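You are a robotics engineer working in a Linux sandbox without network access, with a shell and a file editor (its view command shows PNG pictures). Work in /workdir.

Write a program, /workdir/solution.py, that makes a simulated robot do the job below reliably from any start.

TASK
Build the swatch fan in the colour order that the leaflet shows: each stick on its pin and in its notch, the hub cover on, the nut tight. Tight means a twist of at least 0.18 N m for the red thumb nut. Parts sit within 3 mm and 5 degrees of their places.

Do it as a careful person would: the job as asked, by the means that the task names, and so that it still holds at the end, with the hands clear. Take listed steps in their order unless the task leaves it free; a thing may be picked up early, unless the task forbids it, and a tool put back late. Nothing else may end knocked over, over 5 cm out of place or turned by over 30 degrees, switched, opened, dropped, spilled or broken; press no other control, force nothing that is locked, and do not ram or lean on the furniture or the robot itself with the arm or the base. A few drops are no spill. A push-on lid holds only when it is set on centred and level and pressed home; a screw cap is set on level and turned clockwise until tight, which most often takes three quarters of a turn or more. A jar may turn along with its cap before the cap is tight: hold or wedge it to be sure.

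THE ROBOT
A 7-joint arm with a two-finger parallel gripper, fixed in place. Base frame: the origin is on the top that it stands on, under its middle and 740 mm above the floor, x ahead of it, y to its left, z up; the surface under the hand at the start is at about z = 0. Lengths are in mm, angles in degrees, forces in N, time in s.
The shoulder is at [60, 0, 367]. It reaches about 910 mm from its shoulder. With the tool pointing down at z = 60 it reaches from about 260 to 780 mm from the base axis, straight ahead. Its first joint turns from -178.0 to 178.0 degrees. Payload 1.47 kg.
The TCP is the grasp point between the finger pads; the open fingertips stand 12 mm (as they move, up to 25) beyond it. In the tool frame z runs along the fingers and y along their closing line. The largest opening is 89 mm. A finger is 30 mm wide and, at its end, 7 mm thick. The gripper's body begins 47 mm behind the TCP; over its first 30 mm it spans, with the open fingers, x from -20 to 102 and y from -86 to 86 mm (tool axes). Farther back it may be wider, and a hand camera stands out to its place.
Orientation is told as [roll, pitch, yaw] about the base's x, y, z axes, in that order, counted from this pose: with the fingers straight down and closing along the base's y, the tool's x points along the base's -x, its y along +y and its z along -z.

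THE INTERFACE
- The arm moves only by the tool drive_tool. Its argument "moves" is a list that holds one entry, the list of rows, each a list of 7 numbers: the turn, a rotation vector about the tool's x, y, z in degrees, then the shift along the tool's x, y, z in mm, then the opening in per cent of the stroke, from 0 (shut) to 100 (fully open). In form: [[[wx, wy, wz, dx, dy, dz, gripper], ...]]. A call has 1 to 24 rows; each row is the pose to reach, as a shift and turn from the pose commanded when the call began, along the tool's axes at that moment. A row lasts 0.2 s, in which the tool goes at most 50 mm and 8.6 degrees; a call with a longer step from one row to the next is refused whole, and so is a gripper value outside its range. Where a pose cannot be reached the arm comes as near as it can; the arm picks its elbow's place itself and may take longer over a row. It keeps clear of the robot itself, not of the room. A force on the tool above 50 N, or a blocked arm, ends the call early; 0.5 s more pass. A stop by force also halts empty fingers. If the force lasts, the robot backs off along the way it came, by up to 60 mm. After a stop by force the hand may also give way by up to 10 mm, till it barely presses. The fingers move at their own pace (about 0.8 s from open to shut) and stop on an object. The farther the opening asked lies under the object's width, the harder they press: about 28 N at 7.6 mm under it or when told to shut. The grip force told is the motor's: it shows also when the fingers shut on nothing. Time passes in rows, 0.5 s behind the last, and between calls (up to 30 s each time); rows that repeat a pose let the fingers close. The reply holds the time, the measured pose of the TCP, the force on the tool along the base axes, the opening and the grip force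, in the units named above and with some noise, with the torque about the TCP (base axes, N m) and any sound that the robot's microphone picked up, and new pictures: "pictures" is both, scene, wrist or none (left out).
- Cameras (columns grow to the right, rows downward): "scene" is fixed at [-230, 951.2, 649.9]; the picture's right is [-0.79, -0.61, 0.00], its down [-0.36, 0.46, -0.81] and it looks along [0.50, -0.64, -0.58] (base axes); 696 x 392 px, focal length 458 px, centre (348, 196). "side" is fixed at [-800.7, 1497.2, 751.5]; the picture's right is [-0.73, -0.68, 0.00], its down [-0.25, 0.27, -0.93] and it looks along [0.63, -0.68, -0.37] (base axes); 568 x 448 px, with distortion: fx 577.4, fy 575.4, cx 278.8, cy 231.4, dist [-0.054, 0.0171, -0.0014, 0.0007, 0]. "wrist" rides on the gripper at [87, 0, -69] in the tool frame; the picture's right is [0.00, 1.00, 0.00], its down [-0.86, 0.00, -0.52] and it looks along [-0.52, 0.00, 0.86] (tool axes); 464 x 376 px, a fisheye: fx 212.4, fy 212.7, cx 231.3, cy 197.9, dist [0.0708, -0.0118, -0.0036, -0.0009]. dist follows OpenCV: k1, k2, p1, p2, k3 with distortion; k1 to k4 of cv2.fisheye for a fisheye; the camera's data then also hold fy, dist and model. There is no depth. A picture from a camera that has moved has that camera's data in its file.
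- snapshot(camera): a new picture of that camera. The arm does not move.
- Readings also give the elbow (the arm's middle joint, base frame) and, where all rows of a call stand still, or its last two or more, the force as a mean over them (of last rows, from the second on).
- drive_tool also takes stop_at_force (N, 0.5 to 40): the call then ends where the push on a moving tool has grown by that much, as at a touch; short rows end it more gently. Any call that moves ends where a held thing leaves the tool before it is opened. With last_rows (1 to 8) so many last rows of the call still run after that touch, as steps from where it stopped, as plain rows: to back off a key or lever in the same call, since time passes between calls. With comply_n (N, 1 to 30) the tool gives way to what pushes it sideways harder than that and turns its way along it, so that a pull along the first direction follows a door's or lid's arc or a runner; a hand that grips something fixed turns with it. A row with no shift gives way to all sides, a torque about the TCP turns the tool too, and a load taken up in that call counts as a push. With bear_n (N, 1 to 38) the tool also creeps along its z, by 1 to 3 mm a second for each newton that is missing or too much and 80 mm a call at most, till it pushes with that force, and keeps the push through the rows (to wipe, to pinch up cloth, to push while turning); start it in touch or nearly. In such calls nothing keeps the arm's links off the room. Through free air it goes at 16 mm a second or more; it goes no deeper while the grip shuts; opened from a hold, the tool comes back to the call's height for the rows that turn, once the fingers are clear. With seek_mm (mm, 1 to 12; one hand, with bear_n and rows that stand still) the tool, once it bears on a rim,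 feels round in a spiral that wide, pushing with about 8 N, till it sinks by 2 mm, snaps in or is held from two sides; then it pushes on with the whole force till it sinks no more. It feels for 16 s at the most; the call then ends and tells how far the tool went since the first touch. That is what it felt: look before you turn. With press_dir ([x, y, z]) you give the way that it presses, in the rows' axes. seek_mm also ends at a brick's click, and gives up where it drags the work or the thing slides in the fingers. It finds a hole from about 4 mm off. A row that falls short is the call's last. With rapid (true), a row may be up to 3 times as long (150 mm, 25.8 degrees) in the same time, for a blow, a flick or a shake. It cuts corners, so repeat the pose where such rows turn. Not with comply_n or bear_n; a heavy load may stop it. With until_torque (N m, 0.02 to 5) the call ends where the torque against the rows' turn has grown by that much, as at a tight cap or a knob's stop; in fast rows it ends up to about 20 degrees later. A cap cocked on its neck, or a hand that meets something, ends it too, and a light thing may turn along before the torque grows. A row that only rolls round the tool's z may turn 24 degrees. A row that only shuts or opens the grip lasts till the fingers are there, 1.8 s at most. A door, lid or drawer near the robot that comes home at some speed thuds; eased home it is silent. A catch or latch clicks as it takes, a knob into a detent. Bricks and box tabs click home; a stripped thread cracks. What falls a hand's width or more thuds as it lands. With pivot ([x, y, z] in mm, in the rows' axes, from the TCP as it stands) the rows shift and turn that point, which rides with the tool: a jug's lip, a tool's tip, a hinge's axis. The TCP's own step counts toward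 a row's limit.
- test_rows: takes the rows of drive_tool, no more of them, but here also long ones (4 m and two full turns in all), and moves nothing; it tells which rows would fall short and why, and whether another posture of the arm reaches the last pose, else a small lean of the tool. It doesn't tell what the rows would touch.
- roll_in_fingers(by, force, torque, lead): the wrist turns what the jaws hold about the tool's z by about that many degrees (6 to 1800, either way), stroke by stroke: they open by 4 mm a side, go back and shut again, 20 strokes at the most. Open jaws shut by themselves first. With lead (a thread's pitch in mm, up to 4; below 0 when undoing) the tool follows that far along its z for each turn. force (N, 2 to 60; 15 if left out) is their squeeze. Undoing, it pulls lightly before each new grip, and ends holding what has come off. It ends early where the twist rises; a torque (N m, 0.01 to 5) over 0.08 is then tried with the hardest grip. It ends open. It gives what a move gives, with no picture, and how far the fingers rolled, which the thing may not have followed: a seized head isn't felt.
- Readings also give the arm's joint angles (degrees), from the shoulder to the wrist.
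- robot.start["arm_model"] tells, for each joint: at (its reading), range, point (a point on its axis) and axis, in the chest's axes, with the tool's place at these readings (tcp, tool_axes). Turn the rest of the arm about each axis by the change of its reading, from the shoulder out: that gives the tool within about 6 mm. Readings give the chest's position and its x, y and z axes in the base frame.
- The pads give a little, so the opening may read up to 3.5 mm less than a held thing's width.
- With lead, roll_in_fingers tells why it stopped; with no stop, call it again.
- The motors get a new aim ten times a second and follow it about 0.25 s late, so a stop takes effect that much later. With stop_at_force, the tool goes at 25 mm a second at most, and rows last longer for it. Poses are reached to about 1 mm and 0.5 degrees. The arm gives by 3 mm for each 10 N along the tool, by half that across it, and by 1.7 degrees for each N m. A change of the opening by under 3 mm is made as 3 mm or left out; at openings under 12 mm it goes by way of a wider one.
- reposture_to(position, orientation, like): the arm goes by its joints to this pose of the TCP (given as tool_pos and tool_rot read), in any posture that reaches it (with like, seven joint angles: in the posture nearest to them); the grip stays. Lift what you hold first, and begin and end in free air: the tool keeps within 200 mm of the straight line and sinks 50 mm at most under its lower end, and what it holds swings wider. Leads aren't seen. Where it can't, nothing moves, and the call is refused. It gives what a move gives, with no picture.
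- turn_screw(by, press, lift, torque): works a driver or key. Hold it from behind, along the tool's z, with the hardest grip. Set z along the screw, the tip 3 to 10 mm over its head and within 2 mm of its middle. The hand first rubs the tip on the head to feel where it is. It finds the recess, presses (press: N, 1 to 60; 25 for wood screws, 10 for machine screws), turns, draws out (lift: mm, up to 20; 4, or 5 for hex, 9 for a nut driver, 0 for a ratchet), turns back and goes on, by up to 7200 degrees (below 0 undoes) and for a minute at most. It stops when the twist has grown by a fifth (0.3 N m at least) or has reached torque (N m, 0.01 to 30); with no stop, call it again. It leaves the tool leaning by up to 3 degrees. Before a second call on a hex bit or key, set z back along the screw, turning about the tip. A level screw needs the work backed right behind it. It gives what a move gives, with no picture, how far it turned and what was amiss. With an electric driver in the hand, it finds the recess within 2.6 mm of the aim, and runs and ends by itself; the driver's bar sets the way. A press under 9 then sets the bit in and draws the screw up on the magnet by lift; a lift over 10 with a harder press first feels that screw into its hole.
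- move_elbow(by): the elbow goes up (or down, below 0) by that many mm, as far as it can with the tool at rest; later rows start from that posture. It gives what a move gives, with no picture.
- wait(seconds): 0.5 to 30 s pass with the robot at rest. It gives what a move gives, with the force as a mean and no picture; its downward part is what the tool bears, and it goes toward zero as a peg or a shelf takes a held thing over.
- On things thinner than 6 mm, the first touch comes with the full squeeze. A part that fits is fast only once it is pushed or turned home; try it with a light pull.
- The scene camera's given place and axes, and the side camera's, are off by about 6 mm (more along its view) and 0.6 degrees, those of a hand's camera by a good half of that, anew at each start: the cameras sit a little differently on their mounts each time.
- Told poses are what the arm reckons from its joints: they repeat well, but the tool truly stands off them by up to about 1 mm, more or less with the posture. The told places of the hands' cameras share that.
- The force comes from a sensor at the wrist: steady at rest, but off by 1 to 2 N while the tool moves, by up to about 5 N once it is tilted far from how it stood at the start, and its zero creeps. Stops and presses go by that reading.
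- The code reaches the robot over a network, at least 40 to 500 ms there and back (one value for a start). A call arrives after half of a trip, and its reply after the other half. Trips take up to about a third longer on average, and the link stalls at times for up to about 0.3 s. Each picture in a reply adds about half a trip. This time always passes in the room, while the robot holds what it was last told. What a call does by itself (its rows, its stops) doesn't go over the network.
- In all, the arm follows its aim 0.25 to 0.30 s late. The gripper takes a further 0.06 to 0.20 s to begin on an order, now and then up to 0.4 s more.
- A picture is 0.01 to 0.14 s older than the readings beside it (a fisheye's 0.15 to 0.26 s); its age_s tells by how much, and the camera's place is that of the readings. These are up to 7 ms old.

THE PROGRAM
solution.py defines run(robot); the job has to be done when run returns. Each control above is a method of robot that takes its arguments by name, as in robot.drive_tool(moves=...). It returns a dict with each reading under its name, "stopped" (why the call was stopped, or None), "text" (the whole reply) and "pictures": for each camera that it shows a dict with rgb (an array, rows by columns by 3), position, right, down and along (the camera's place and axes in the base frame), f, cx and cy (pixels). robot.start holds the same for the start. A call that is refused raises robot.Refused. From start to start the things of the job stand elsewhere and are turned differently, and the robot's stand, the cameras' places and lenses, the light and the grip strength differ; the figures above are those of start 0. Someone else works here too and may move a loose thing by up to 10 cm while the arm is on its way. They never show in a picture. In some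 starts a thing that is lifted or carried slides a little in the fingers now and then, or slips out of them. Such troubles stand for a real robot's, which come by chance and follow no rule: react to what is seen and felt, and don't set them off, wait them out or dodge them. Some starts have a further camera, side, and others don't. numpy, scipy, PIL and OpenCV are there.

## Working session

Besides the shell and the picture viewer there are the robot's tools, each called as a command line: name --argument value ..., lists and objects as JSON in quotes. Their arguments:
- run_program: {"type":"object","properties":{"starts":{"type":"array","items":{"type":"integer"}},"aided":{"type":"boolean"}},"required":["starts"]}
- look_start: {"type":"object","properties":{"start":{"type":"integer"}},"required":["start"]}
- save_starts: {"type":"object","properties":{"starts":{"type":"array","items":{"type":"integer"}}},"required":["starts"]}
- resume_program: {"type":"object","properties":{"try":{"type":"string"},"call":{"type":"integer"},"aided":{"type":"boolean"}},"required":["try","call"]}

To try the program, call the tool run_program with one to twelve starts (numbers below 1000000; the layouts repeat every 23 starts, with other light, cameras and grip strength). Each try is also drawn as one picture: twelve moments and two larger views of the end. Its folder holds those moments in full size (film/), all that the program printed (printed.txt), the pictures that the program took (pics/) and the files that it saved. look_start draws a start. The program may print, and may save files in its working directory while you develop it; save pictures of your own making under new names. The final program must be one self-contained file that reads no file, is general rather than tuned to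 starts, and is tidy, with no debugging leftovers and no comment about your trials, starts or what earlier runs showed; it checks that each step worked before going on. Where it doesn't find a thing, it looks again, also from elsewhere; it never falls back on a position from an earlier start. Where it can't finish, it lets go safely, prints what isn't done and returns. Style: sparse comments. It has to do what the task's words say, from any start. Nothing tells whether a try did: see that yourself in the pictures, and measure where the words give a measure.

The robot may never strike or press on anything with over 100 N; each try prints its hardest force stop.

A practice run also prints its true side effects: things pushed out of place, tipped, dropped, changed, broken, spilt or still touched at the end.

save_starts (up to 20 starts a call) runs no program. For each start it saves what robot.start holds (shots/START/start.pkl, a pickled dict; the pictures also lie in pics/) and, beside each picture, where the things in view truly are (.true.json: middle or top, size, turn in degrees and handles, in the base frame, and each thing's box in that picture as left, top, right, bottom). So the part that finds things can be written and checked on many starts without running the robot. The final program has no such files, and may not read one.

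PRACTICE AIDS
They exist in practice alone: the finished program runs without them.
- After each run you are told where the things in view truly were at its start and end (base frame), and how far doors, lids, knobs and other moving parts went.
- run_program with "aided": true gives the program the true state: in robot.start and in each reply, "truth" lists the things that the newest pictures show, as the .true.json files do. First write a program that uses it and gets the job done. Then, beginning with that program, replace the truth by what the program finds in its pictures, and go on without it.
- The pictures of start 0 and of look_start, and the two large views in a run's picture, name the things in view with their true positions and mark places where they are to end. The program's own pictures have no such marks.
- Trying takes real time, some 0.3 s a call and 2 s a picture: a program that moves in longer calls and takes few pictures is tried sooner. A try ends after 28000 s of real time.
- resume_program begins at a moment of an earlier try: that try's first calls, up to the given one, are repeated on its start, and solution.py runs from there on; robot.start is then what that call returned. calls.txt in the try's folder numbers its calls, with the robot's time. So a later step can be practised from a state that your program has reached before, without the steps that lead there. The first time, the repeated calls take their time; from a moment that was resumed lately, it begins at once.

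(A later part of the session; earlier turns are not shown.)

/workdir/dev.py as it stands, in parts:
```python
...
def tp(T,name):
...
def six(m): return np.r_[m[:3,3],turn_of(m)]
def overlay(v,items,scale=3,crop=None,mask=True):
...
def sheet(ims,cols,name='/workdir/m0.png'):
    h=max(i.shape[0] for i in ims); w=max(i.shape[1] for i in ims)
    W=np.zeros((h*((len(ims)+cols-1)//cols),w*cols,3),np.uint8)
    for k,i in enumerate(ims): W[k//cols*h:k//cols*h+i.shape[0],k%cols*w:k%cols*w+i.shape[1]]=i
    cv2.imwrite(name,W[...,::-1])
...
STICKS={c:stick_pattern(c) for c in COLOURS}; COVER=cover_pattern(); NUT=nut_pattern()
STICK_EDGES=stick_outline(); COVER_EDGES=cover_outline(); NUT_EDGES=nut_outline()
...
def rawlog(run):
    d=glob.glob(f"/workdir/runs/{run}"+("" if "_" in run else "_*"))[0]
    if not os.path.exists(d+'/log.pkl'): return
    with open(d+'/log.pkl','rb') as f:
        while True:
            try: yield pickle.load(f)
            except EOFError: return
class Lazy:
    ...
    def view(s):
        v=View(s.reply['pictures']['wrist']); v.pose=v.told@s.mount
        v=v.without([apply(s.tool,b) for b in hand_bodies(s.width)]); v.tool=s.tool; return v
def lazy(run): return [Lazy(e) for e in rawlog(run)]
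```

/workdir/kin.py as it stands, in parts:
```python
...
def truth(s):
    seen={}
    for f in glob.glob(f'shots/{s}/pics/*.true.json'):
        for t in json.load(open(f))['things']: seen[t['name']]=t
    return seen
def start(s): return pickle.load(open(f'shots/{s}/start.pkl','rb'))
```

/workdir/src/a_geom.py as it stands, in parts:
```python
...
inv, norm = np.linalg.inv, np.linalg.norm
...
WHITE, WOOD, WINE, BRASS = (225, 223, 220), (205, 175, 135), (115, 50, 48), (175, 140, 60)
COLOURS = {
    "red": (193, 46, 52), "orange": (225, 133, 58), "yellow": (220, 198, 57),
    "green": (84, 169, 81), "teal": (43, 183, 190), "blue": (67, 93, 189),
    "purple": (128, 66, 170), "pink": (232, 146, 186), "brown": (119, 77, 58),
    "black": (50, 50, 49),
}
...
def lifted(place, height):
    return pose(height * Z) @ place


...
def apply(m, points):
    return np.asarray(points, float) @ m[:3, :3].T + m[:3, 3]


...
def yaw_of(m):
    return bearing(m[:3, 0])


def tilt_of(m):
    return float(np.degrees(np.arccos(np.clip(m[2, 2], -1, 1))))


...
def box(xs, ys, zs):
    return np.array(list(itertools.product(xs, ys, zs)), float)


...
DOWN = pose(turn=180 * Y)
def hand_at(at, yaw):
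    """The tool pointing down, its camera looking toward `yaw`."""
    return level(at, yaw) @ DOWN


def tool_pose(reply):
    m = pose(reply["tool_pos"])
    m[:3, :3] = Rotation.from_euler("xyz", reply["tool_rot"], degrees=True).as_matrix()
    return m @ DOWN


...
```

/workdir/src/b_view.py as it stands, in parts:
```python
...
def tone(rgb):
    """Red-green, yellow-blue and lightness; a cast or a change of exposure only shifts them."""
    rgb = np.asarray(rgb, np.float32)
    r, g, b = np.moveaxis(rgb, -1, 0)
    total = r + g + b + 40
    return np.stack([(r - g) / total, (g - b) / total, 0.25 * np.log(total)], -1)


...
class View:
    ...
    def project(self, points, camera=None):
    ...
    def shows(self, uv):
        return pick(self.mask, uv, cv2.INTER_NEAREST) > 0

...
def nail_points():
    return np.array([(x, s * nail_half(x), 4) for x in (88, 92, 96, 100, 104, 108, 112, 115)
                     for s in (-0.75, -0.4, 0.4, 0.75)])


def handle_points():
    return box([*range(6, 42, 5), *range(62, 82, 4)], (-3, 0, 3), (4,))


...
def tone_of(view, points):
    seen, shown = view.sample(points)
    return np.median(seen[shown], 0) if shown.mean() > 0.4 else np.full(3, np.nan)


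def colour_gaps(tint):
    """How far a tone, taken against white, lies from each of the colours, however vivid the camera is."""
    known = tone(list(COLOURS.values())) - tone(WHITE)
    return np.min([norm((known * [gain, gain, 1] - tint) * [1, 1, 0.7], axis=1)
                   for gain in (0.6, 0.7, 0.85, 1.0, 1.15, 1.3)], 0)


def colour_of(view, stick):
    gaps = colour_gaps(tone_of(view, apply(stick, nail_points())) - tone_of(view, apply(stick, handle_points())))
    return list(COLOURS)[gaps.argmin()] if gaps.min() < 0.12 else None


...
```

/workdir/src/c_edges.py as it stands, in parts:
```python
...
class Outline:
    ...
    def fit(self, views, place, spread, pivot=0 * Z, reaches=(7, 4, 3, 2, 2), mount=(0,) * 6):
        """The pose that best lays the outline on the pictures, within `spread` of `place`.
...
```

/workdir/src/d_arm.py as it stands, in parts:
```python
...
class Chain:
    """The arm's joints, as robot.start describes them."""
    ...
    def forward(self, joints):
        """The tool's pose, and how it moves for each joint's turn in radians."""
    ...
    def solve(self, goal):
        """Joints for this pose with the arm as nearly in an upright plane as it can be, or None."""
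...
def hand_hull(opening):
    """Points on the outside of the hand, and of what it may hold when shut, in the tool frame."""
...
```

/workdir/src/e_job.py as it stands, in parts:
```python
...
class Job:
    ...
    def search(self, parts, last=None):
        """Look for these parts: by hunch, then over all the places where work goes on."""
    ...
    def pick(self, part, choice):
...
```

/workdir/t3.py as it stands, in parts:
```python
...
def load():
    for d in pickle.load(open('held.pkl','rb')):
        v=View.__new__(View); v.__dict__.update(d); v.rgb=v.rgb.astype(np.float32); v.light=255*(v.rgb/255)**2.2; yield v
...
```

```bash
cd /workdir && cat runs/022_start14/trace.txt | cut -c1-330; cat runs/022_start14/calls.txt | head; grep -E '!!|STOP|=====|SHORT' runs/022_start22/trace.txt | cut -c1-330 | head -40
```

```text
   1.5 c2 p-1 !! travel Trouble there is no free way for the hand [510.2, -158.7, 320.4, 0.0, -0.1, 0.0] [58.6, 43.5, -96.7, 112.8, 44.4, 78.0, 127.9] [[372.2, 175.1, 320.0, -0.0, -0.0, -30.7]]
1 1.5 s drive_tool
 104.3 c39 p18 survey ===== survey
 137.1 c58 p23 install ===== red stick
 170.6 c77 p28 install ===== orange stick
 198.7 c96 p33 install ===== yellow stick
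 228.4 c115 p38 install ===== green stick
 259.8 c135 p43 install ===== teal stick
 283.5 c149 p47 !! install Trouble the blue stick would not go down [281.5, 382.9, 48.9, 13.0, -13.4, -16.1] [85.9, 32.1, -27.4, 143.5, -30.3, -10.7, -68.8] []
 294.0 c157 p49 !! install Trouble the blue stick would not go down [280.3, 383.0, 48.9, 13.0, -13.8, -16.5] [68.9, 30.9, -15.7, 132.3, -93.4, -1.1, -13.2] []
 304.0 c165 p51 !! install Trouble the blue stick would not go down [282.3, 381.9, 49.2, 13.2, -13.3, -17.1] [68.3, 31.0, -15.8, 132.1, -94.0, -1.9, -12.6] []
 321.1 c178 p54 install ===== blue stick
 349.9 c197 p59 install ===== purple stick
 377.3 c216 p64 install ===== pink stick
 406.0 c235 p69 install ===== brown stick
 565.0 c312 p100 !! pick Trouble not found: black stick [33.2, 430.7, 170.4, -0.2, 0.2, 133.3] [91.5, 8.1, 2.1, 136.1, -0.5, 36.0, 140.6] []
 575.9 c318 p101 !! travel Trouble there is no free way for the hand [-151.9, 482.6, 319.8, 0.0, 0.2, -94.9] [109.0, 11.2, 5.1, 104.4, -1.0, 64.3, 29.3] [[-484.8, 268.3, 170.0, -0.0, -0.0, -3.0]]
 657.3 c360 p120 !! pick Trouble not found: black stick [31.5, 431.1, 169.5, 0.1, 0.2, 133.8] [91.0, 8.2, 2.6, 136.1, -0.3, 35.8, 140.1] []
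 660.9 c362 p121 !! travel Trouble a place is out of reach [180.8, 413.0, 137.9, -0.2, 0.0, 173.0] [73.0, 12.5, 0.7, 137.2, -0.6, 30.3, 81.2] [[113.2, 29.2, 170.0, 0.0, -0.0, 150.4]]
 751.7 c406 p140 !! pick Trouble not found: black stick [31.4, 431.3, 170.2, 0.1, 0.2, 133.6] [90.7, 8.2, 3.0, 136.0, -0.5, 35.9, 140.5] []
 850.3 c452 p161 !! pick Trouble not found: black stick [32.3, 432.0, 169.9, -0.1, 0.0, 133.6] [90.6, 8.3, 3.1, 136.0, -0.9, 35.8, 140.7] []
 943.7 c496 p181 !! pick Trouble not found: black stick [31.6, 430.9, 170.0, -0.0, 0.3, 133.9] [90.8, 8.2, 2.9, 136.0, -0.6, 36.0, 140.3] []
1064.0 c552 p209 !! pick Trouble not found: black stick [32.4, 431.2, 169.9, 0.2, 0.1, 133.6] [92.0, 8.1, 1.6, 136.2, -0.1, 35.7, 140.1] []
1075.8 c558 p210 !! travel Trouble there is no free way for the hand [-152.9, 477.8, 319.1, -0.0, -0.0, -85.9] [109.8, 10.5, 4.6, 105.3, -1.0, 64.2, 20.6] [[-481.3, 260.1, 170.0, 0.0, -0.0, 15.0]]
1149.0 c594 p228 !! pick Trouble not found: black stick [32.0, 431.1, 170.1, 0.0, 0.1, 133.6] [90.9, 8.1, 2.8, 136.1, -0.6, 35.8, 140.6] []
1152.8 c596 p229 !! travel Trouble a place is out of reach [180.9, 413.2, 138.0, -0.0, -0.3, 173.0] [72.7, 12.5, 1.0, 137.4, -0.4, 29.9, 81.0] [[112.0, 29.1, 170.0, 0.0, -0.0, 150.0]]
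1240.3 c638 p248 !! pick Trouble not found: black stick [32.3, 430.6, 169.7, -0.0, -0.1, 133.9] [91.6, 8.0, 2.1, 136.4, -0.7, 35.6, 140.4] []
1286.0 c660 p258 !! travel Trouble there is no free way for the hand [31.9, 430.9, 319.5, -0.1, -0.1, -86.1] [87.5, -6.6, 6.1, 125.4, 0.8, 61.2, -0.8] [[-332.1, 243.0, 170.0, -0.0, -0.0, -170.3]]
1319.8 c678 p267 !! pick Trouble not found: black stick [32.1, 431.0, 169.9, 0.1, -0.3, 133.7] [90.5, 8.0, 3.1, 136.5, -0.8, 35.3, 140.6] []
1333.6 c684 p268 !! travel Trouble there is no free way for the hand [-152.5, 477.1, 320.1, -0.1, 0.1, -86.6] [108.3, 10.3, 6.1, 105.5, -1.0, 64.2, 21.4] [[-480.6, 260.7, 170.0, 0.0, -0.0, 13.9]]
1403.3 c720 p286 !! pick Trouble not found: black stick [32.1, 430.9, 170.4, -0.0, 0.3, 133.8] [90.6, 8.1, 3.1, 136.0, -0.6, 36.0, 140.3] []
1407.0 c722 p287 !! travel Trouble a place is out of reach [181.0, 413.1, 138.3, -0.2, -0.1, 173.0] [72.5, 12.5, 1.1, 137.3, -0.7, 30.2, 81.3] [[537.3, 766.5, 170.0, 0.0, -0.0, 51.0]]
1416.1 c726 p287 !! travel Trouble there is no free way for the hand [-150.5, 485.2, 320.1, -0.1, 0.2, -100.5] [108.4, 11.5, 5.4, 104.0, -1.0, 64.5, 34.6] [[-485.2, 274.5, 170.0, -0.0, -0.0, -13.5]]
1500.2 c768 p306 !! pick Trouble not found: black stick [32.0, 431.5, 170.3, 0.0, -0.0, 133.7] [90.4, 8.1, 3.3, 136.1, -0.9, 35.8, 140.7] []
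1511.9 c774 p307 !! travel Trouble there is no free way for the hand [-153.3, 479.4, 319.8, -0.1, -0.2, -87.6] [108.5, 11.0, 6.0, 104.6, -1.2, 64.7, 22.4] [[-484.5, 261.1, 170.0, 0.0, -0.0, 12.4]]
1585.6 c810 p325 !! pick Trouble not found: black stick [31.7, 430.9, 170.2, -0.1, -0.2, 133.8] [90.8, 8.0, 3.0, 136.3, -1.0, 35.5, 140.8] []
```

```bash
cd /workdir && cat kin.py | head -30; python - <<'E'
from dev import *
for s in list(range(23)):
    st=start(s); T=truth(s)
    t=tool_pose(st)
    S=tp(T,'swatch stand')
    print(s,st['joint angles'],np.round(t[:3,3]),'yaw %.0f'%yaw_of(t@DOWN),'stand',None if S is None else np.round(S[:2,3]),None if S is None else round(yaw_of(S)))
E
```

```text
import numpy as np, pickle, json, glob
from scipy.spatial.transform import Rotation as Rot
R0=np.diag([-1.,1,-1])
def rot(rpy): return Rot.from_euler('xyz',rpy,degrees=True).as_matrix()@R0
class Kin:
    def __init__(s,start):
        m=start['arm_model']; s.at=np.array(m['at']); s.lim=np.array(m['range']); 
        C=np.array(start['chest axes']).T; o=np.array(start['chest position'])
        s.pt=np.array(m['point'])@C.T+o; s.ax=np.array(m['axis'])@C.T; s.ax/=np.linalg.norm(s.ax,axis=1)[:,None]
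        s.tcp=C@np.array(m['tcp'])+o; s.Rt=C@np.array(m['tool_axes']).T
    def fk(s,q):
        R=np.eye(3); t=np.zeros(3); pts=[]; axs=[]
        for i in range(7):
            pts.append(R@s.pt[i]+t); axs.append(R@s.ax[i])
            Q=Rot.from_rotvec(s.ax[i]*np.radians(q[i]-s.at[i])).as_matrix()
            t=t+R@(s.pt[i]-Q@s.pt[i]); R=R@Q
        return R@s.tcp+t,R@s.Rt,np.array(pts),np.array(axs)
def truth(s):
    seen={}
    for f in glob.glob(f'shots/{s}/pics/*.true.json'):
        for t in json.load(open(f))['things']: seen[t['name']]=t
    return seen
def start(s): return pickle.load(open(f'shots/{s}/start.pkl','rb'))
0 [89.8, -28.4, -60.5, 127.1, -26.1, 69.9, -137.9] [441. 142. 338.] yaw 0 stand [176. 300.] -17
1 [94.1, -35.4, -68.6, 130.4, -35.6, 68.6, -135.6] [449. 109. 302.] yaw 0 stand [214. 390.] -176
2 [-95.6, -52.3, 71.4, 129.7, 49.8, 78.7, 132.5] [459. -56. 294.] yaw 0 stand [ 499. -158.] 51
3 [-48.2, -17.7, 10.1, 149.4, 4.1, 48.2, 138.6] [ 331. -213.  244.] yaw 0 stand [ 436. -211.] 70
4 [94.0, 9.1, 7.4, 117.3, -1.4, 53.6, -77.9] [-36. 486. 261.] yaw 0 stand [273. 339.] 1
5 [73.8, -22.8, 5.6, 137.5, 2.4, 65.3, -102.0] [120. 349. 337.] yaw 0 stand [271. 374.] 26
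6 [78.2, -36.2, -72.0, 133.0, -38.2, 65.4, -151.7] [462. -14. 279.] yaw 0 stand [409. 140.] -139
7 [82.4, -36.4, -73.6, 133.6, -39.2, 64.2, -148.0] [463.   9. 270.] yaw 0 stand [492. 182.] 147
8 [81.8, -4.2, 6.4, 124.2, 0.6, 60.0, -92.0] [ 72. 442. 312.] yaw 0 stand [181. 335.] 11
9 [55.9, -31.5, -30.1, 145.9, -17.1, 63.2, -142.4] [361. 125. 305.] yaw 0 stand [394. 119.] -40
10 [87.9, 13.0, 5.5, 105.8, -1.4, 61.3, -86.1] [ 33. 530. 297.] yaw 0 stand [257. 367.] -159
11 [-68.4, 4.5, -0.1, 108.6, -0.1, 67.0, 111.5] [ 242. -462.  345.] yaw 0 stand [ 400. -285.] 178
12 [97.5, -4.1, 5.8, 130.7, 0.5, 53.3, -77.1] [-39. 417. 274.] yaw 0 stand [197. 356.] -85
13 [-60.3, 3.4, 28.5, 122.1, -2.0, 54.9, 149.2] [ 456. -250.  276.] yaw 0 stand [ 309. -247.] -94
14 [56.5, 45.9, -90.5, 117.7, 49.3, 71.4, 125.5] [ 510. -159.  264.] yaw 0 stand [363. 179.] -55
15 [46.1, -26.0, -6.1, 153.9, -3.5, 52.2, -137.4] [300. 201. 257.] yaw 0 stand [197. 354.] -95
16 [59.3, 3.6, 6.1, 118.7, -0.4, 57.8, -114.4] [259. 434. 292.] yaw 0 stand [192. 399.] -86
17 [91.9, -39.8, -81.9, 116.6, -41.3, 74.8, -154.6] [521. -47. 316.] yaw -0 stand [463.  82.] 142
18 [23.8, 5.7, 13.2, 118.1, -1.6, 56.3, -142.1] [448. 289. 281.] yaw 0 stand [190. 349.] -84
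19 [42.1, -11.2, 6.0, 130.8, 1.3, 60.3, -132.7] [330. 304. 315.] yaw 0 stand [190. 369.] 24
20 [51.3, -15.5, 5.8, 147.9, 2.1, 47.5, -124.5] [252. 297. 242.] yaw 0 stand [190. 361.] -92
21 [47.1, 2.3, 6.1, 120.1, -0.3, 57.6, -126.7] [343. 376. 292.] yaw 0 stand [180. 409.] -97
22 [94.8, 11.1, 7.3, 104.3, -1.5, 64.6, -77.4] [-45. 516. 321.] yaw -0 stand [201. 411.] -97
```

```bash
cd /workdir && awk '$1>405 && $1<450' runs/022_start22/trace.txt | cut -c1-200 | head -30; grep -n "black" runs/022_start22/trace.txt | head -8; python - <<'E'
from dev import *
st=start(14); ch=Chain(st)
a=np.array([58.6,43.5,-96.7,112.8,44.4,78,127.9]); b=ch.solve(hand_at((372.2,175.1,320),-30.7)); print(b)
for j in np.linspace(a,b,11):
    t=ch.forward(j)[0]; print(np.round(t[:3,3]),round(tilt_of(t@DOWN)),round(apply(t,hand_hull(88))[:,2].min()))
L=lazy('022_start22')
ims=[]
for i in (70,71,72,73):
    v=L[i].view(); T=[l for l in L if 'black swatch stick' in l.truth][-1].truth
    pl=lifted(tp(T,'black swatch stick'),14)
    r=STICKS['black'].search(v,14,apply(pl,STICKS['black'].eye),150)[:3]
    print(i,[(round(s,2),six(p).round(0).tolist(),colour_of(v,p)) for s,p in r], colour_gaps(tone_of(v, apply(pl, nail_points())) - tone_of(v, apply(pl, handle_points()))))
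    ims.append(overlay(v,[(STICK_EDGES,pl)],1.5))
sheet(ims,2)
E
```

```text
 406.0 c235 p69 install ===== brown stick
 409.1 c236 p69 travel [375.0, 664.0, 92.0] lean 5 [64, 72, 0, 43, 0, 60, -113]
 410.1 c237 p70 spot black stick None
 410.1 c237 p70 hunches [[-34.0, -124.4, 14.0, -0.0, -0.0, -174.0]]
 423.2 c242 p70 travel [-104.0, -132.0, 170.0] lean 13 [-114, -28, -31, 168, -18, 52, -134]
 435.0 c248 p71 travel [274.0, 668.0, 171.0] lean 0 [72, 59, 1, 52, 0, 68, 0]
 439.6 c250 p72 travel [202.0, 410.0, 170.0] lean 0 [69, 8, 2, 136, -1, 36, 0]
 442.5 c252 p73 travel [293.0, 128.0, 170.0] lean 0 [56, -26, -32, 168, -23, 37, 16]
 447.0 c254 p74 travel [288.0, 668.0, 170.0] lean 0 [71, 61, 1, 49, -1, 70, 0]
 448.0 c255 p75 spot black stick [275.8, 667.6, 14.2, -0.1, 0.2, -1.8]
8:  27.0 c13 p5 read_leaflet ['red', 'orange', 'yellow', 'green', 'teal', 'blue', 'purple', 'pink', 'brown', 'black'] [468.6, 316.8, 0.0, 0.0, 0.0, -89.4]
38: 104.3 c39 p18 spot black stick [274.8, 667.8, 13.1, -0.1, -0.6, -1.9]
267: 410.1 c237 p70 spot black stick None
274: 448.0 c255 p75 spot black stick [275.8, 667.6, 14.2, -0.1, 0.2, -1.8]
276: 452.2 c257 p76 spot black stick None
303: 565.0 c312 p100 !! pick Trouble not found: black stick [33.2, 430.7, 170.4, -0.2, 0.2, 133.3] [91.5, 8.1, 2.1, 136.1, -0.5, 36.0, 140.6] []
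348: 657.3 c360 p120 !! pick Trouble not found: black stick [31.5, 431.1, 169.5, 0.1, 0.2, 133.8] [91.0, 8.2, 2.6, 136.1, -0.3, 35.8, 140.1] []
393: 751.7 c406 p140 !! pick Trouble not found: black stick [31.4, 431.3, 170.2, 0.1, 0.2, 133.6] [90.7, 8.2, 3.0, 136.0, -0.5, 35.9, 140.5] []
[  29.31  -21.15    0.    139.18   -0.     61.97 -120.01]
[ 510. -159.  320.] 0 307
[ 494. -133.  272.] 8 251
[478. -97. 238.] 15 211
[464. -55. 218.] 20 189
[450. -11. 211.] 23 188
[437.  31. 216.] 25 192
[424.  70. 229.] 24 198
[412. 104. 249.] 21 218
[399. 133. 272.] 15 245
[386. 156. 296.] 8 277
[372. 175. 320.] 0 307
70 [(0.9, [275.0, 669.0, 14.0, 0.0, 0.0, -3.0], 'brown'), (0.79, [476.0, 681.0, 14.0, -0.0, -0.0, -170.0], 'black'), (0.75, [424.0, 748.0, 14.0, 0.0, 0.0, 22.0], 'brown')] [0.22 0.15 0.2  0.24 0.27 0.22 0.21 0.19 0.05 0.07]
71 [] [nan nan nan nan nan nan nan nan nan nan]
72 [(0.89, [275.0, 669.0, 14.0, 0.0, 0.0, -2.0], 'brown'), (0.84, [476.0, 650.0, 14.0, 0.0, 0.0, 171.0], 'black'), (0.84, [476.0, 650.0, 14.0, 0.0, 0.0, 171.0], 'black')] [0.23 0.14 0.18 0.23 0.27 0.23 0.22 0.18 0.05 0.08]
73 [(0.47, [169.0, 462.0, 14.0, 0.0, 0.0, 34.0], 'brown'), (0.42, [111.0, 544.0, 14.0, 0.0, 0.0, 7.0], 'pink'), (0.41, [275.0, 431.0, 14.0, 0.0, 0.0, 99.0], 'orange')] [nan nan nan nan nan nan nan nan nan nan]
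```

View /workdir/m0.png

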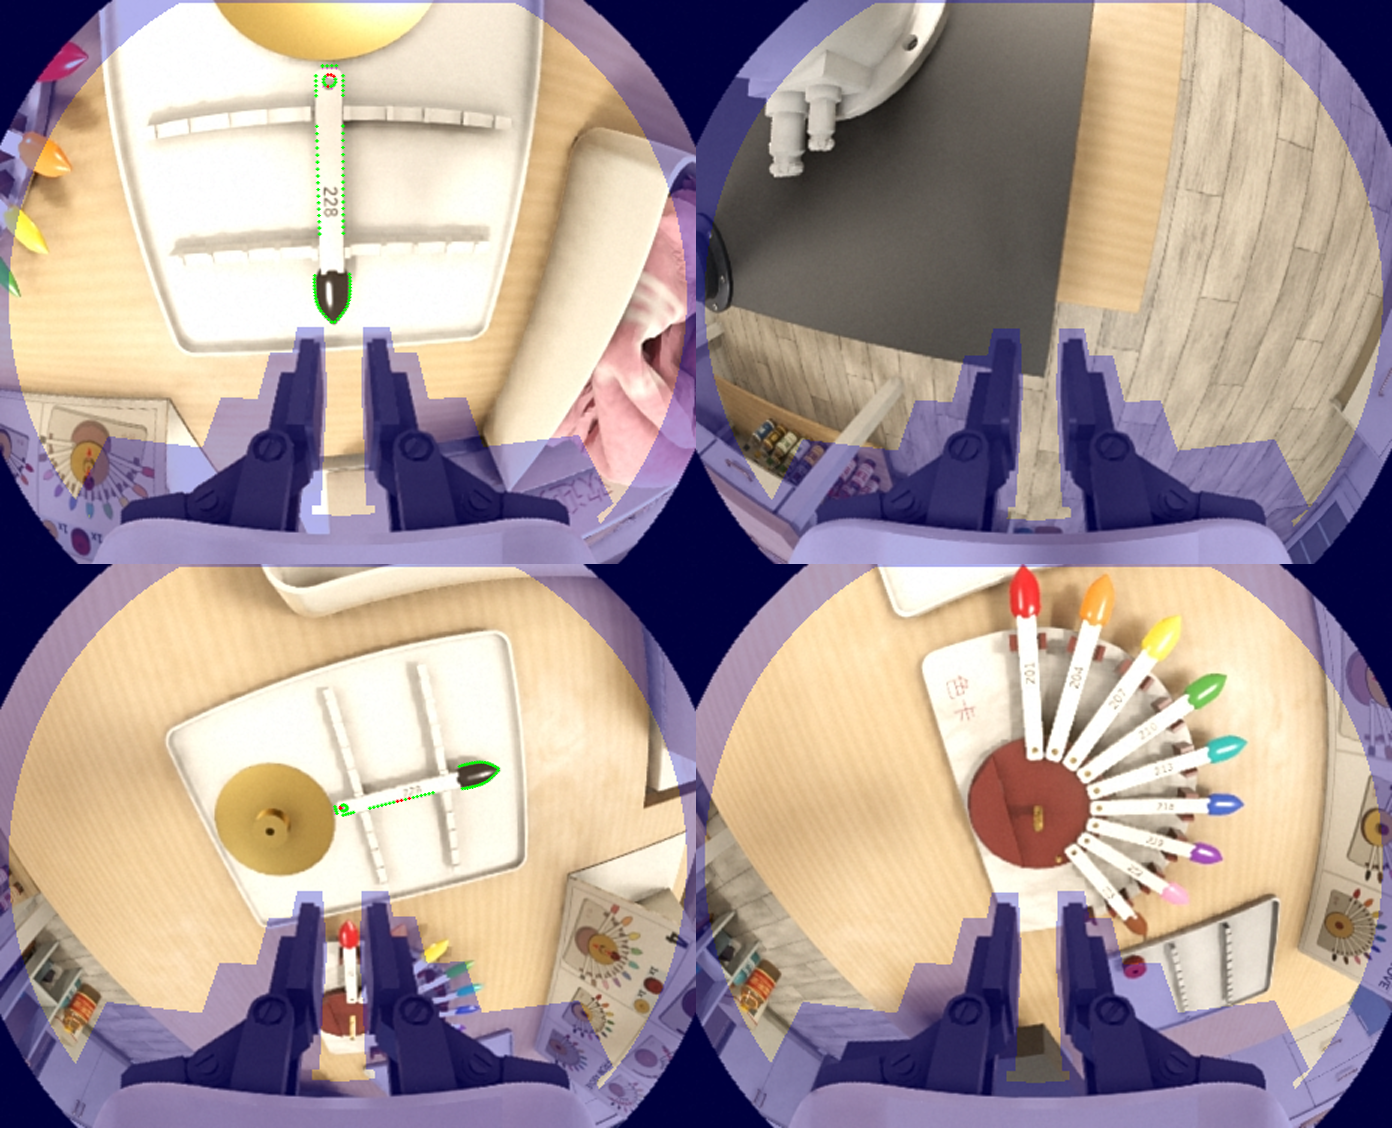

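```bash
cd /workdir && cat > t13.py <<'E'
from dev import *
rows=[]
near=box(range(62,82,3),(-3,0,3),(4,)); far=box(range(6,42,5),(-3,0,3),(4,))
for d in sorted(glob.glob('runs/02[0123]_start*')):
    run=d[5:]; n=0
    for i,e in enumerate(rawlog(run)):
        l=Lazy(e)
        if l.tag not in('look_from','pick','confirm','look_at') or i>110 or i<12: continue
        v=None
        for c in COLOURS:
            t=l.truth.get(c+' swatch stick')
            if not t or t['tilt']>0 or t['centre'][2] not in (17,25): continue
            pl=lifted(tp(l.truth,c+' swatch stick'),t['centre'][2]-3)
            v=v or l.view()
            dist=norm((pl-v.pose)[:3,3])
            if dist>370: continue
            uv=[v.project(apply(pl,p)) for p in (nail_points(),near,far)]
            if any(v.shows(u).mean()<0.7 for u in uv): continue
            f=STICK_EDGES.fit([v],pl,(1,1,1,.5,.5,1),np.array([43.,0,2]),reaches=(3,2))
            if f.share<0.68: continue
            uv=[v.project(apply(f.place,p)) for p in (nail_points(),near,far)]
            b=cv2.GaussianBlur(v.rgb,(0,0),0.7)
            rows.append(dict(run=run,i=i,c=c,z=t['centre'][2],dist=dist,white=v.white,rgb=[pick(b,u)[v.shows(u)] for u in uv],old=colour_of(v,f.place),tag=l.tag))
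    print(run,len(rows),flush=True)
pickle.dump(rows,open('col.pkl','wb'))
E
timeout 570 python t13.py | tail -3
```

```text
022_start9 2078
023_start15 2113
023_start8 2171
```

```bash
cd /workdir && cat > t14.py <<'E'
from dev import *
import matplotlib; matplotlib.use('Agg'); import matplotlib.pyplot as plt
R=pickle.load(open('col.pkl','rb'))
print(len(R),collections.Counter((r['c'],r['old']) for r in R if r['old']!=r['c']))
print(collections.Counter(r['run'] for r in R if r['old']!=r['c']))
med=lambda a:np.median(tone(a),0)
def feats(r,kind):
    n,near,far=r['rgb']
    if kind==0: return med(n)-med(np.vstack([near,far,far]))
    if kind==1: return med(n)-med(near)
    if kind==2: return med(n)-r['white']
    if kind==3:
        h=np.vstack([near,far]); 
        return med(n)-np.r_[r['white'][:2],med(near)[2]]
fig,ax=plt.subplots(2,4,figsize=(22,11))
for k in range(4):
    for c in COLOURS:
        F=np.array([feats(r,k) for r in R if r['c']==c]); col=np.array(COLOURS[c])/255
        ax[0,k].scatter(F[:,0],F[:,1],s=6,color=col); ax[1,k].scatter(F[:,0],F[:,2],s=6,color=col)
plt.tight_layout(); plt.savefig('m0.png',dpi=70)
E
python t14.py
```

```text
Traceback (most recent call last):
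  File "/workdir/t14.py", line 2, in <module>
    import matplotlib; matplotlib.use('Agg'); import matplotlib.pyplot as plt
    ^^^^^^^^^^^^^^^^^
ModuleNotFoundError: No module named 'matplotlib'
```

View /workdir/m0.png

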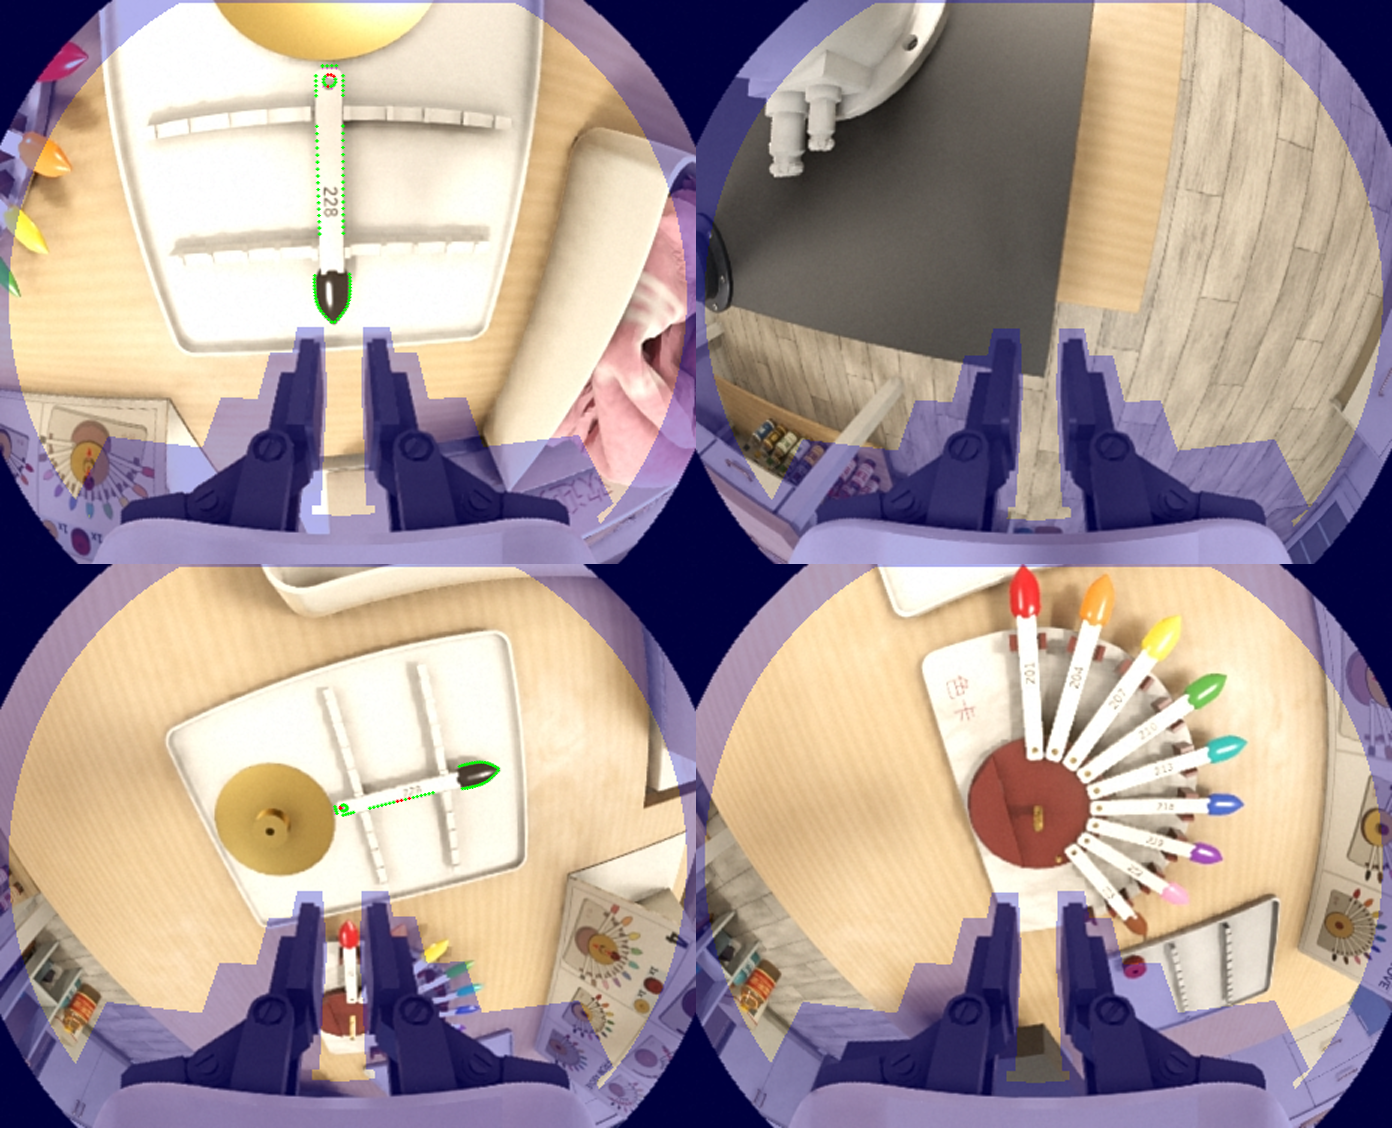

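```bash
cd /workdir && cat > t14.py <<'E'
from dev import *
R=pickle.load(open('col.pkl','rb'))
print(len(R),collections.Counter((r['c'],r['old']) for r in R if r['old']!=r['c']))
print(collections.Counter(r['run'] for r in R if r['old']!=r['c']))
med=lambda a:np.median(tone(a),0)
def feats(r,kind):
    n,near,far=r['rgb']
    if kind==0: return med(n)-med(np.vstack([near,far,far]))
    if kind==1: return med(n)-med(near)
    if kind==2: return med(n)-np.r_[r['white'][:2],med(near)[2]]
ims=[]
for ax in (1,2):
  for k in range(3):
    im=np.full((500,500,3),255,np.uint8)
    for r in R:
        f=feats(r,k); y=f[1] if ax==1 else f[2]*1.6+0.2
        cv2.circle(im,(int(220+f[0]*500),int(250-y*600)),2,COLOURS[r['c']],-1)
    cv2.rectangle(im,(0,0),(499,499),(0,0,0)); ims.append(im)
sheet(ims,3)
E
python t14.py
```

```text
2171 Counter({('black', 'brown'): 45, ('brown', 'orange'): 31, ('brown', 'pink'): 10, ('black', 'pink'): 3, ('red', 'brown'): 3, ('purple', 'pink'): 3, ('red', 'orange'): 2, ('orange', 'yellow'): 2, ('green', None): 1, ('red', 'pink'): 1})
Counter({'022_start18': 29, '022_start22': 28, '022_start17': 6, '021_start5': 5, '022_start8': 5, '022_start9': 4, '023_start8': 4, '021_start13': 3, '021_start7': 3, '022_start20': 3, '021_start3': 2, '021_start4': 2, '020_start2': 1, '021_start1': 1, '021_start10': 1, '021_start11': 1, '022_start11': 1, '022_start12': 1, '023_start15': 1})
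```

View /workdir/m0.png

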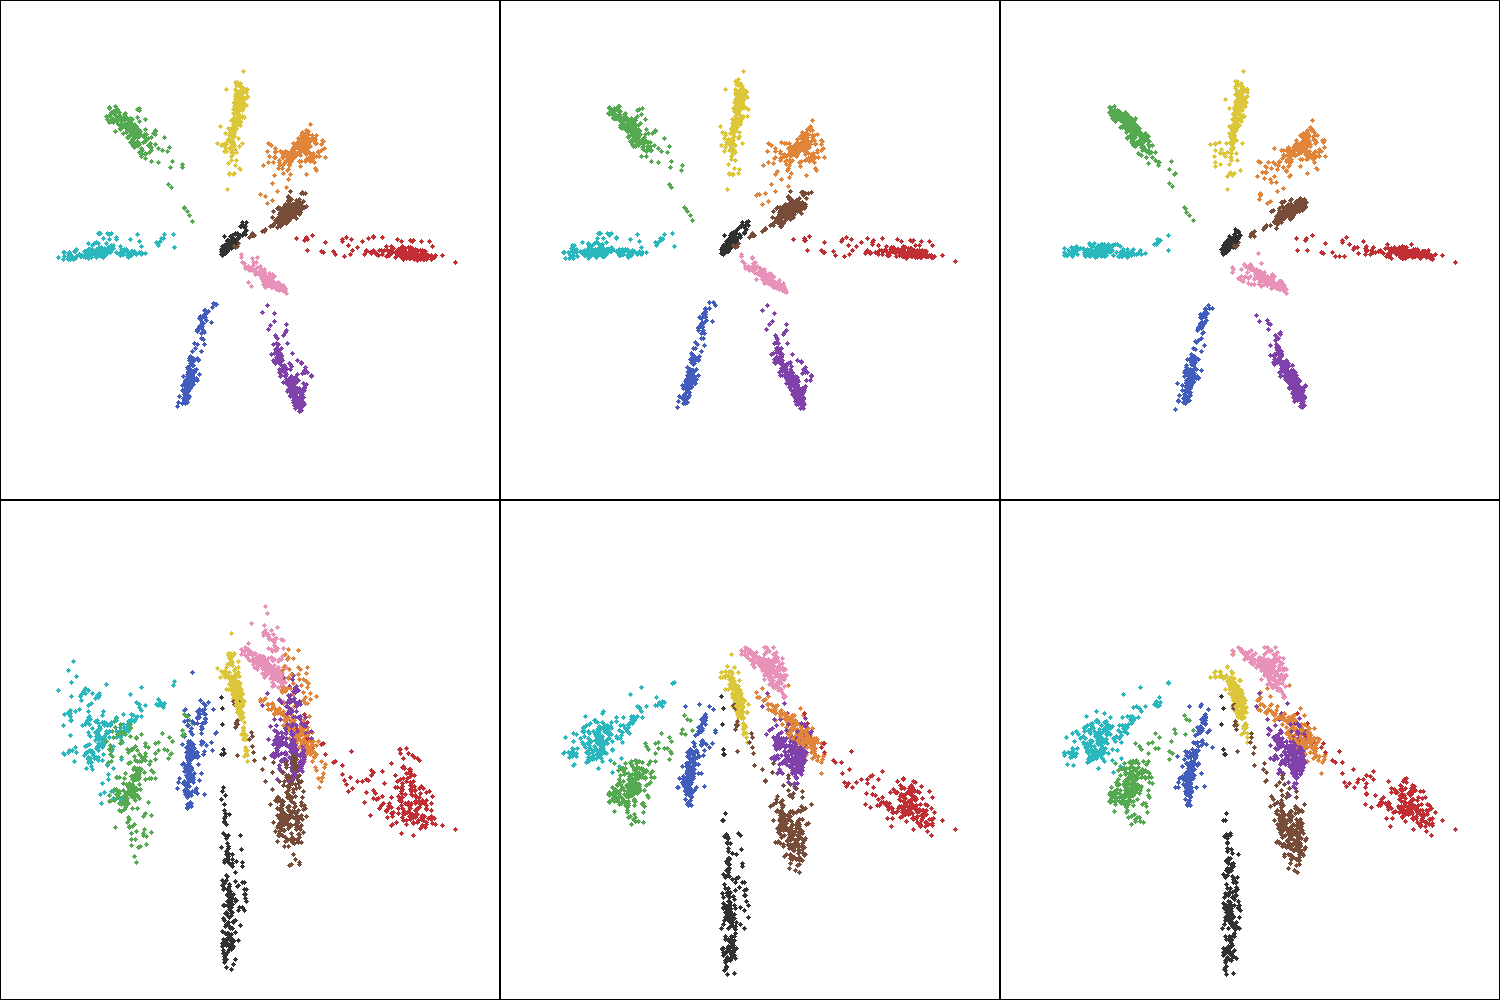

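```bash
cd /workdir && cat > t14.py <<'E'
from dev import *
R=pickle.load(open('col.pkl','rb'))
med=lambda a:np.median(tone(a),0)
def dark(a,q):
    t=tone(a); return np.median(t[np.argsort(t[:,2])[:max(3,int(len(t)*q))]],0)
def feats(r,q):
    n,near,far=r['rgb']
    return dark(n,q)-np.r_[r['white'][:2],med(near)[2]]
ims=[]
names=list(COLOURS); y=np.array([names.index(r['c']) for r in R])
known = tone(list(COLOURS.values())) - tone(WHITE)
for q in (1,0.5,0.25):
    F=np.array([feats(r,q) for r in R])
    P=np.array([np.median(F[y==k],0) for k in range(10)])
    if q==0.5: print(np.c_[P,known])
    for nm,K in (('old',known),('data',P)):
      for wl,gains,gl in ((0.7,(0.6,0.7,0.85,1,1.15,1.3),0),(0.4,(0.6,0.7,0.85,1,1.15,1.3),0),(0.7,(0.55,0.7,0.85,1,1.15,1.3),1),(0.5,(0.6,0.7,0.85,1,1.15,1.3),0.5),(0.7,(0.7,0.85,1,1.15,1.3),1)):
        G=np.min([norm((K[None]*[g,g,min(1,g)**gl]-F[:,None])*[1,1,wl],axis=2) for g in gains],0)
        own=G[np.arange(len(y)),y]; G2=G.copy(); G2[np.arange(len(y)),y]=9; oth=G2.min(1)
        print(q,nm,wl,gl,'wrong',(oth<own).sum(),'wrong by>0.015',(oth<own-0.015).sum(),'margin<0.02',(oth-own<0.02).sum(),'own99 %.3f'%np.percentile(own,99),dict(collections.Counter((names[a],names[b]) for a,b in zip(y[oth<own],G.argmin(1)[oth<own]))))
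for ax in (1,2):
  for k in (1,0.5,0.25):
    im=np.full((500,500,3),255,np.uint8)
    for r in R:
        f=feats(r,k); yy=f[1] if ax==1 else f[2]*1.6+0.2
        cv2.circle(im,(int(220+f[0]*500),int(250-yy*600)),2,COLOURS[r['c']],-1)
    cv2.rectangle(im,(0,0),(499,499),(0,0,0)); ims.append(im)
sheet(ims,3)
E
python t14.py
```

```text
1 old 0.7 0 wrong 50 wrong by>0.015 26 margin<0.02 106 own99 0.104 {('black', 'brown'): 24, ('black', 'pink'): 4, ('brown', 'pink'): 10, ('red', 'pink'): 2, ('red', 'brown'): 3, ('red', 'orange'): 1, ('orange', 'yellow'): 3, ('brown', 'orange'): 3}
1 old 0.4 0 wrong 25 wrong by>0.015 6 margin<0.02 69 own99 0.080 {('green', 'black'): 1, ('black', 'pink'): 2, ('red', 'pink'): 2, ('red', 'brown'): 4, ('brown', 'pink'): 8, ('black', 'brown'): 1, ('orange', 'yellow'): 3, ('brown', 'orange'): 4}
1 old 0.7 1 wrong 6 wrong by>0.015 2 margin<0.02 26 own99 0.063 {('green', 'black'): 1, ('red', 'brown'): 1, ('orange', 'yellow'): 3, ('red', 'pink'): 1}
1 old 0.5 0.5 wrong 12 wrong by>0.015 6 margin<0.02 39 own99 0.071 {('green', 'black'): 1, ('red', 'pink'): 2, ('red', 'brown'): 4, ('brown', 'pink'): 2, ('orange', 'yellow'): 3}
1 old 0.7 1 wrong 16 wrong by>0.015 8 margin<0.02 40 own99 0.098 {('green', 'black'): 4, ('black', 'pink'): 1, ('red', 'pink'): 3, ('red', 'brown'): 5, ('brown', 'pink'): 1, ('purple', 'pink'): 1, ('orange', 'yellow'): 1}
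1 data 0.7 0 wrong 19 wrong by>0.015 16 margin<0.02 46 own99 0.080 {('black', 'pink'): 6, ('brown', 'pink'): 11, ('red', 'brown'): 1, ('red', 'pink'): 1}
1 data 0.4 0 wrong 16 wrong by>0.015 12 margin<0.02 36 own99 0.066 {('black', 'pink'): 3, ('brown', 'pink'): 11, ('red', 'brown'): 1, ('red', 'pink'): 1}
1 data 0.7 1 wrong 10 wrong by>0.015 1 margin<0.02 18 own99 0.047 {('brown', 'black'): 7, ('brown', 'pink'): 3}
1 data 0.5 0.5 wrong 14 wrong by>0.015 4 margin<0.02 23 own99 0.057 {('brown', 'pink'): 10, ('black', 'pink'): 2, ('brown', 'black'): 1, ('red', 'brown'): 1}
1 data 0.7 1 wrong 18 wrong by>0.015 7 margin<0.02 27 own99 0.079 {('green', 'black'): 1, ('brown', 'black'): 4, ('black', 'pink'): 2, ('red', 'brown'): 3, ('brown', 'pink'): 7, ('red', 'pink'): 1}
[[ 0.43 -0.01 -0.2   0.44 -0.02 -0.19]
 [ 0.18  0.18 -0.12  0.2   0.16 -0.11]
 [ 0.04  0.26 -0.08  0.04  0.27 -0.08]
 [-0.2   0.23 -0.18 -0.23  0.23 -0.16]
 [-0.27 -0.   -0.13 -0.31 -0.02 -0.11]
 [-0.07 -0.23 -0.16 -0.07 -0.25 -0.15]
 [ 0.16 -0.24 -0.14  0.15 -0.26 -0.14]
 [ 0.11 -0.05 -0.05  0.14 -0.07 -0.04]
 [ 0.17  0.08 -0.22  0.14  0.06 -0.22]
 [ 0.02  0.01 -0.34 -0.    0.   -0.33]]
0.5 old 0.7 0 wrong 5 wrong by>0.015 1 margin<0.02 19 own99 0.060 {('black', 'brown'): 1, ('brown', 'pink'): 4}
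0.5 old 0.4 0 wrong 1 wrong by>0.015 0 margin<0.02 34 own99 0.057 {('black', 'brown'): 1}
0.5 old 0.7 1 wrong 2 wrong by>0.015 0 margin<0.02 9 own99 0.055 {('pink', 'brown'): 2}
0.5 old 0.5 0.5 wrong 1 wrong by>0.015 0 margin<0.02 9 own99 0.054 {('pink', 'brown'): 1}
0.5 old 0.7 1 wrong 3 wrong by>0.015 0 margin<0.02 8 own99 0.068 {('green', 'black'): 1, ('red', 'brown'): 2}
0.5 data 0.7 0 wrong 10 wrong by>0.015 9 margin<0.02 14 own99 0.051 {('brown', 'pink'): 10}
0.5 data 0.4 0 wrong 11 wrong by>0.015 8 margin<0.02 14 own99 0.045 {('brown', 'pink'): 11}
0.5 data 0.7 1 wrong 3 wrong by>0.015 1 margin<0.02 15 own99 0.046 {('brown', 'black'): 2, ('pink', 'brown'): 1}
0.5 data 0.5 0.5 wrong 9 wrong by>0.015 0 margin<0.02 14 own99 0.045 {('brown', 'black'): 1, ('brown', 'pink'): 8}
0.5 data 0.7 1 wrong 11 wrong by>0.015 2 margin<0.02 17 own99 0.061 {('brown', 'black'): 3, ('brown', 'pink'): 6, ('red', 'brown'): 2}
0.25 old 0.7 0 wrong 1 wrong by>0.015 1 margin<0.02 13 own99 0.064 {('pink', 'brown'): 1}
0.25 old 0.4 0 wrong 7 wrong by>0.015 1 margin<0.02 30 own99 0.059 {('pink', 'brown'): 3, ('purple', 'pink'): 1, ('black', 'brown'): 3}
0.25 old 0.7 1 wrong 7 wrong by>0.015 4 margin<0.02 16 own99 0.069 {('teal', 'black'): 1, ('pink', 'brown'): 5, ('orange', 'brown'): 1}
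0.25 old 0.5 0.5 wrong 6 wrong by>0.015 2 margin<0.02 12 own99 0.060 {('teal', 'black'): 1, ('pink', 'brown'): 4, ('purple', 'pink'): 1}
0.25 old 0.7 1 wrong 9 wrong by>0.015 4 margin<0.02 16 own99 0.077 {('teal', 'black'): 1, ('pink', 'brown'): 4, ('blue', 'black'): 1, ('purple', 'pink'): 1, ('yellow', 'brown'): 1, ('orange', 'brown'): 1}
0.25 data 0.7 0 wrong 4 wrong by>0.015 2 margin<0.02 11 own99 0.056 {('brown', 'pink'): 4}
0.25 data 0.4 0 wrong 5 wrong by>0.015 0 margin<0.02 19 own99 0.051 {('pink', 'brown'): 1, ('purple', 'pink'): 1, ('brown', 'pink'): 3}
0.25 data 0.7 1 wrong 5 wrong by>0.015 2 margin<0.02 14 own99 0.054 {('pink', 'brown'): 4, ('orange', 'brown'): 1}
0.25 data 0.5 0.5 wrong 1 wrong by>0.015 1 margin<0.02 14 own99 0.049 {('pink', 'brown'): 1}
0.25 data 0.7 1 wrong 3 wrong by>0.015 1 margin<0.02 16 own99 0.067 {('pink', 'brown'): 1, ('purple', 'pink'): 1, ('orange', 'brown'): 1}
```

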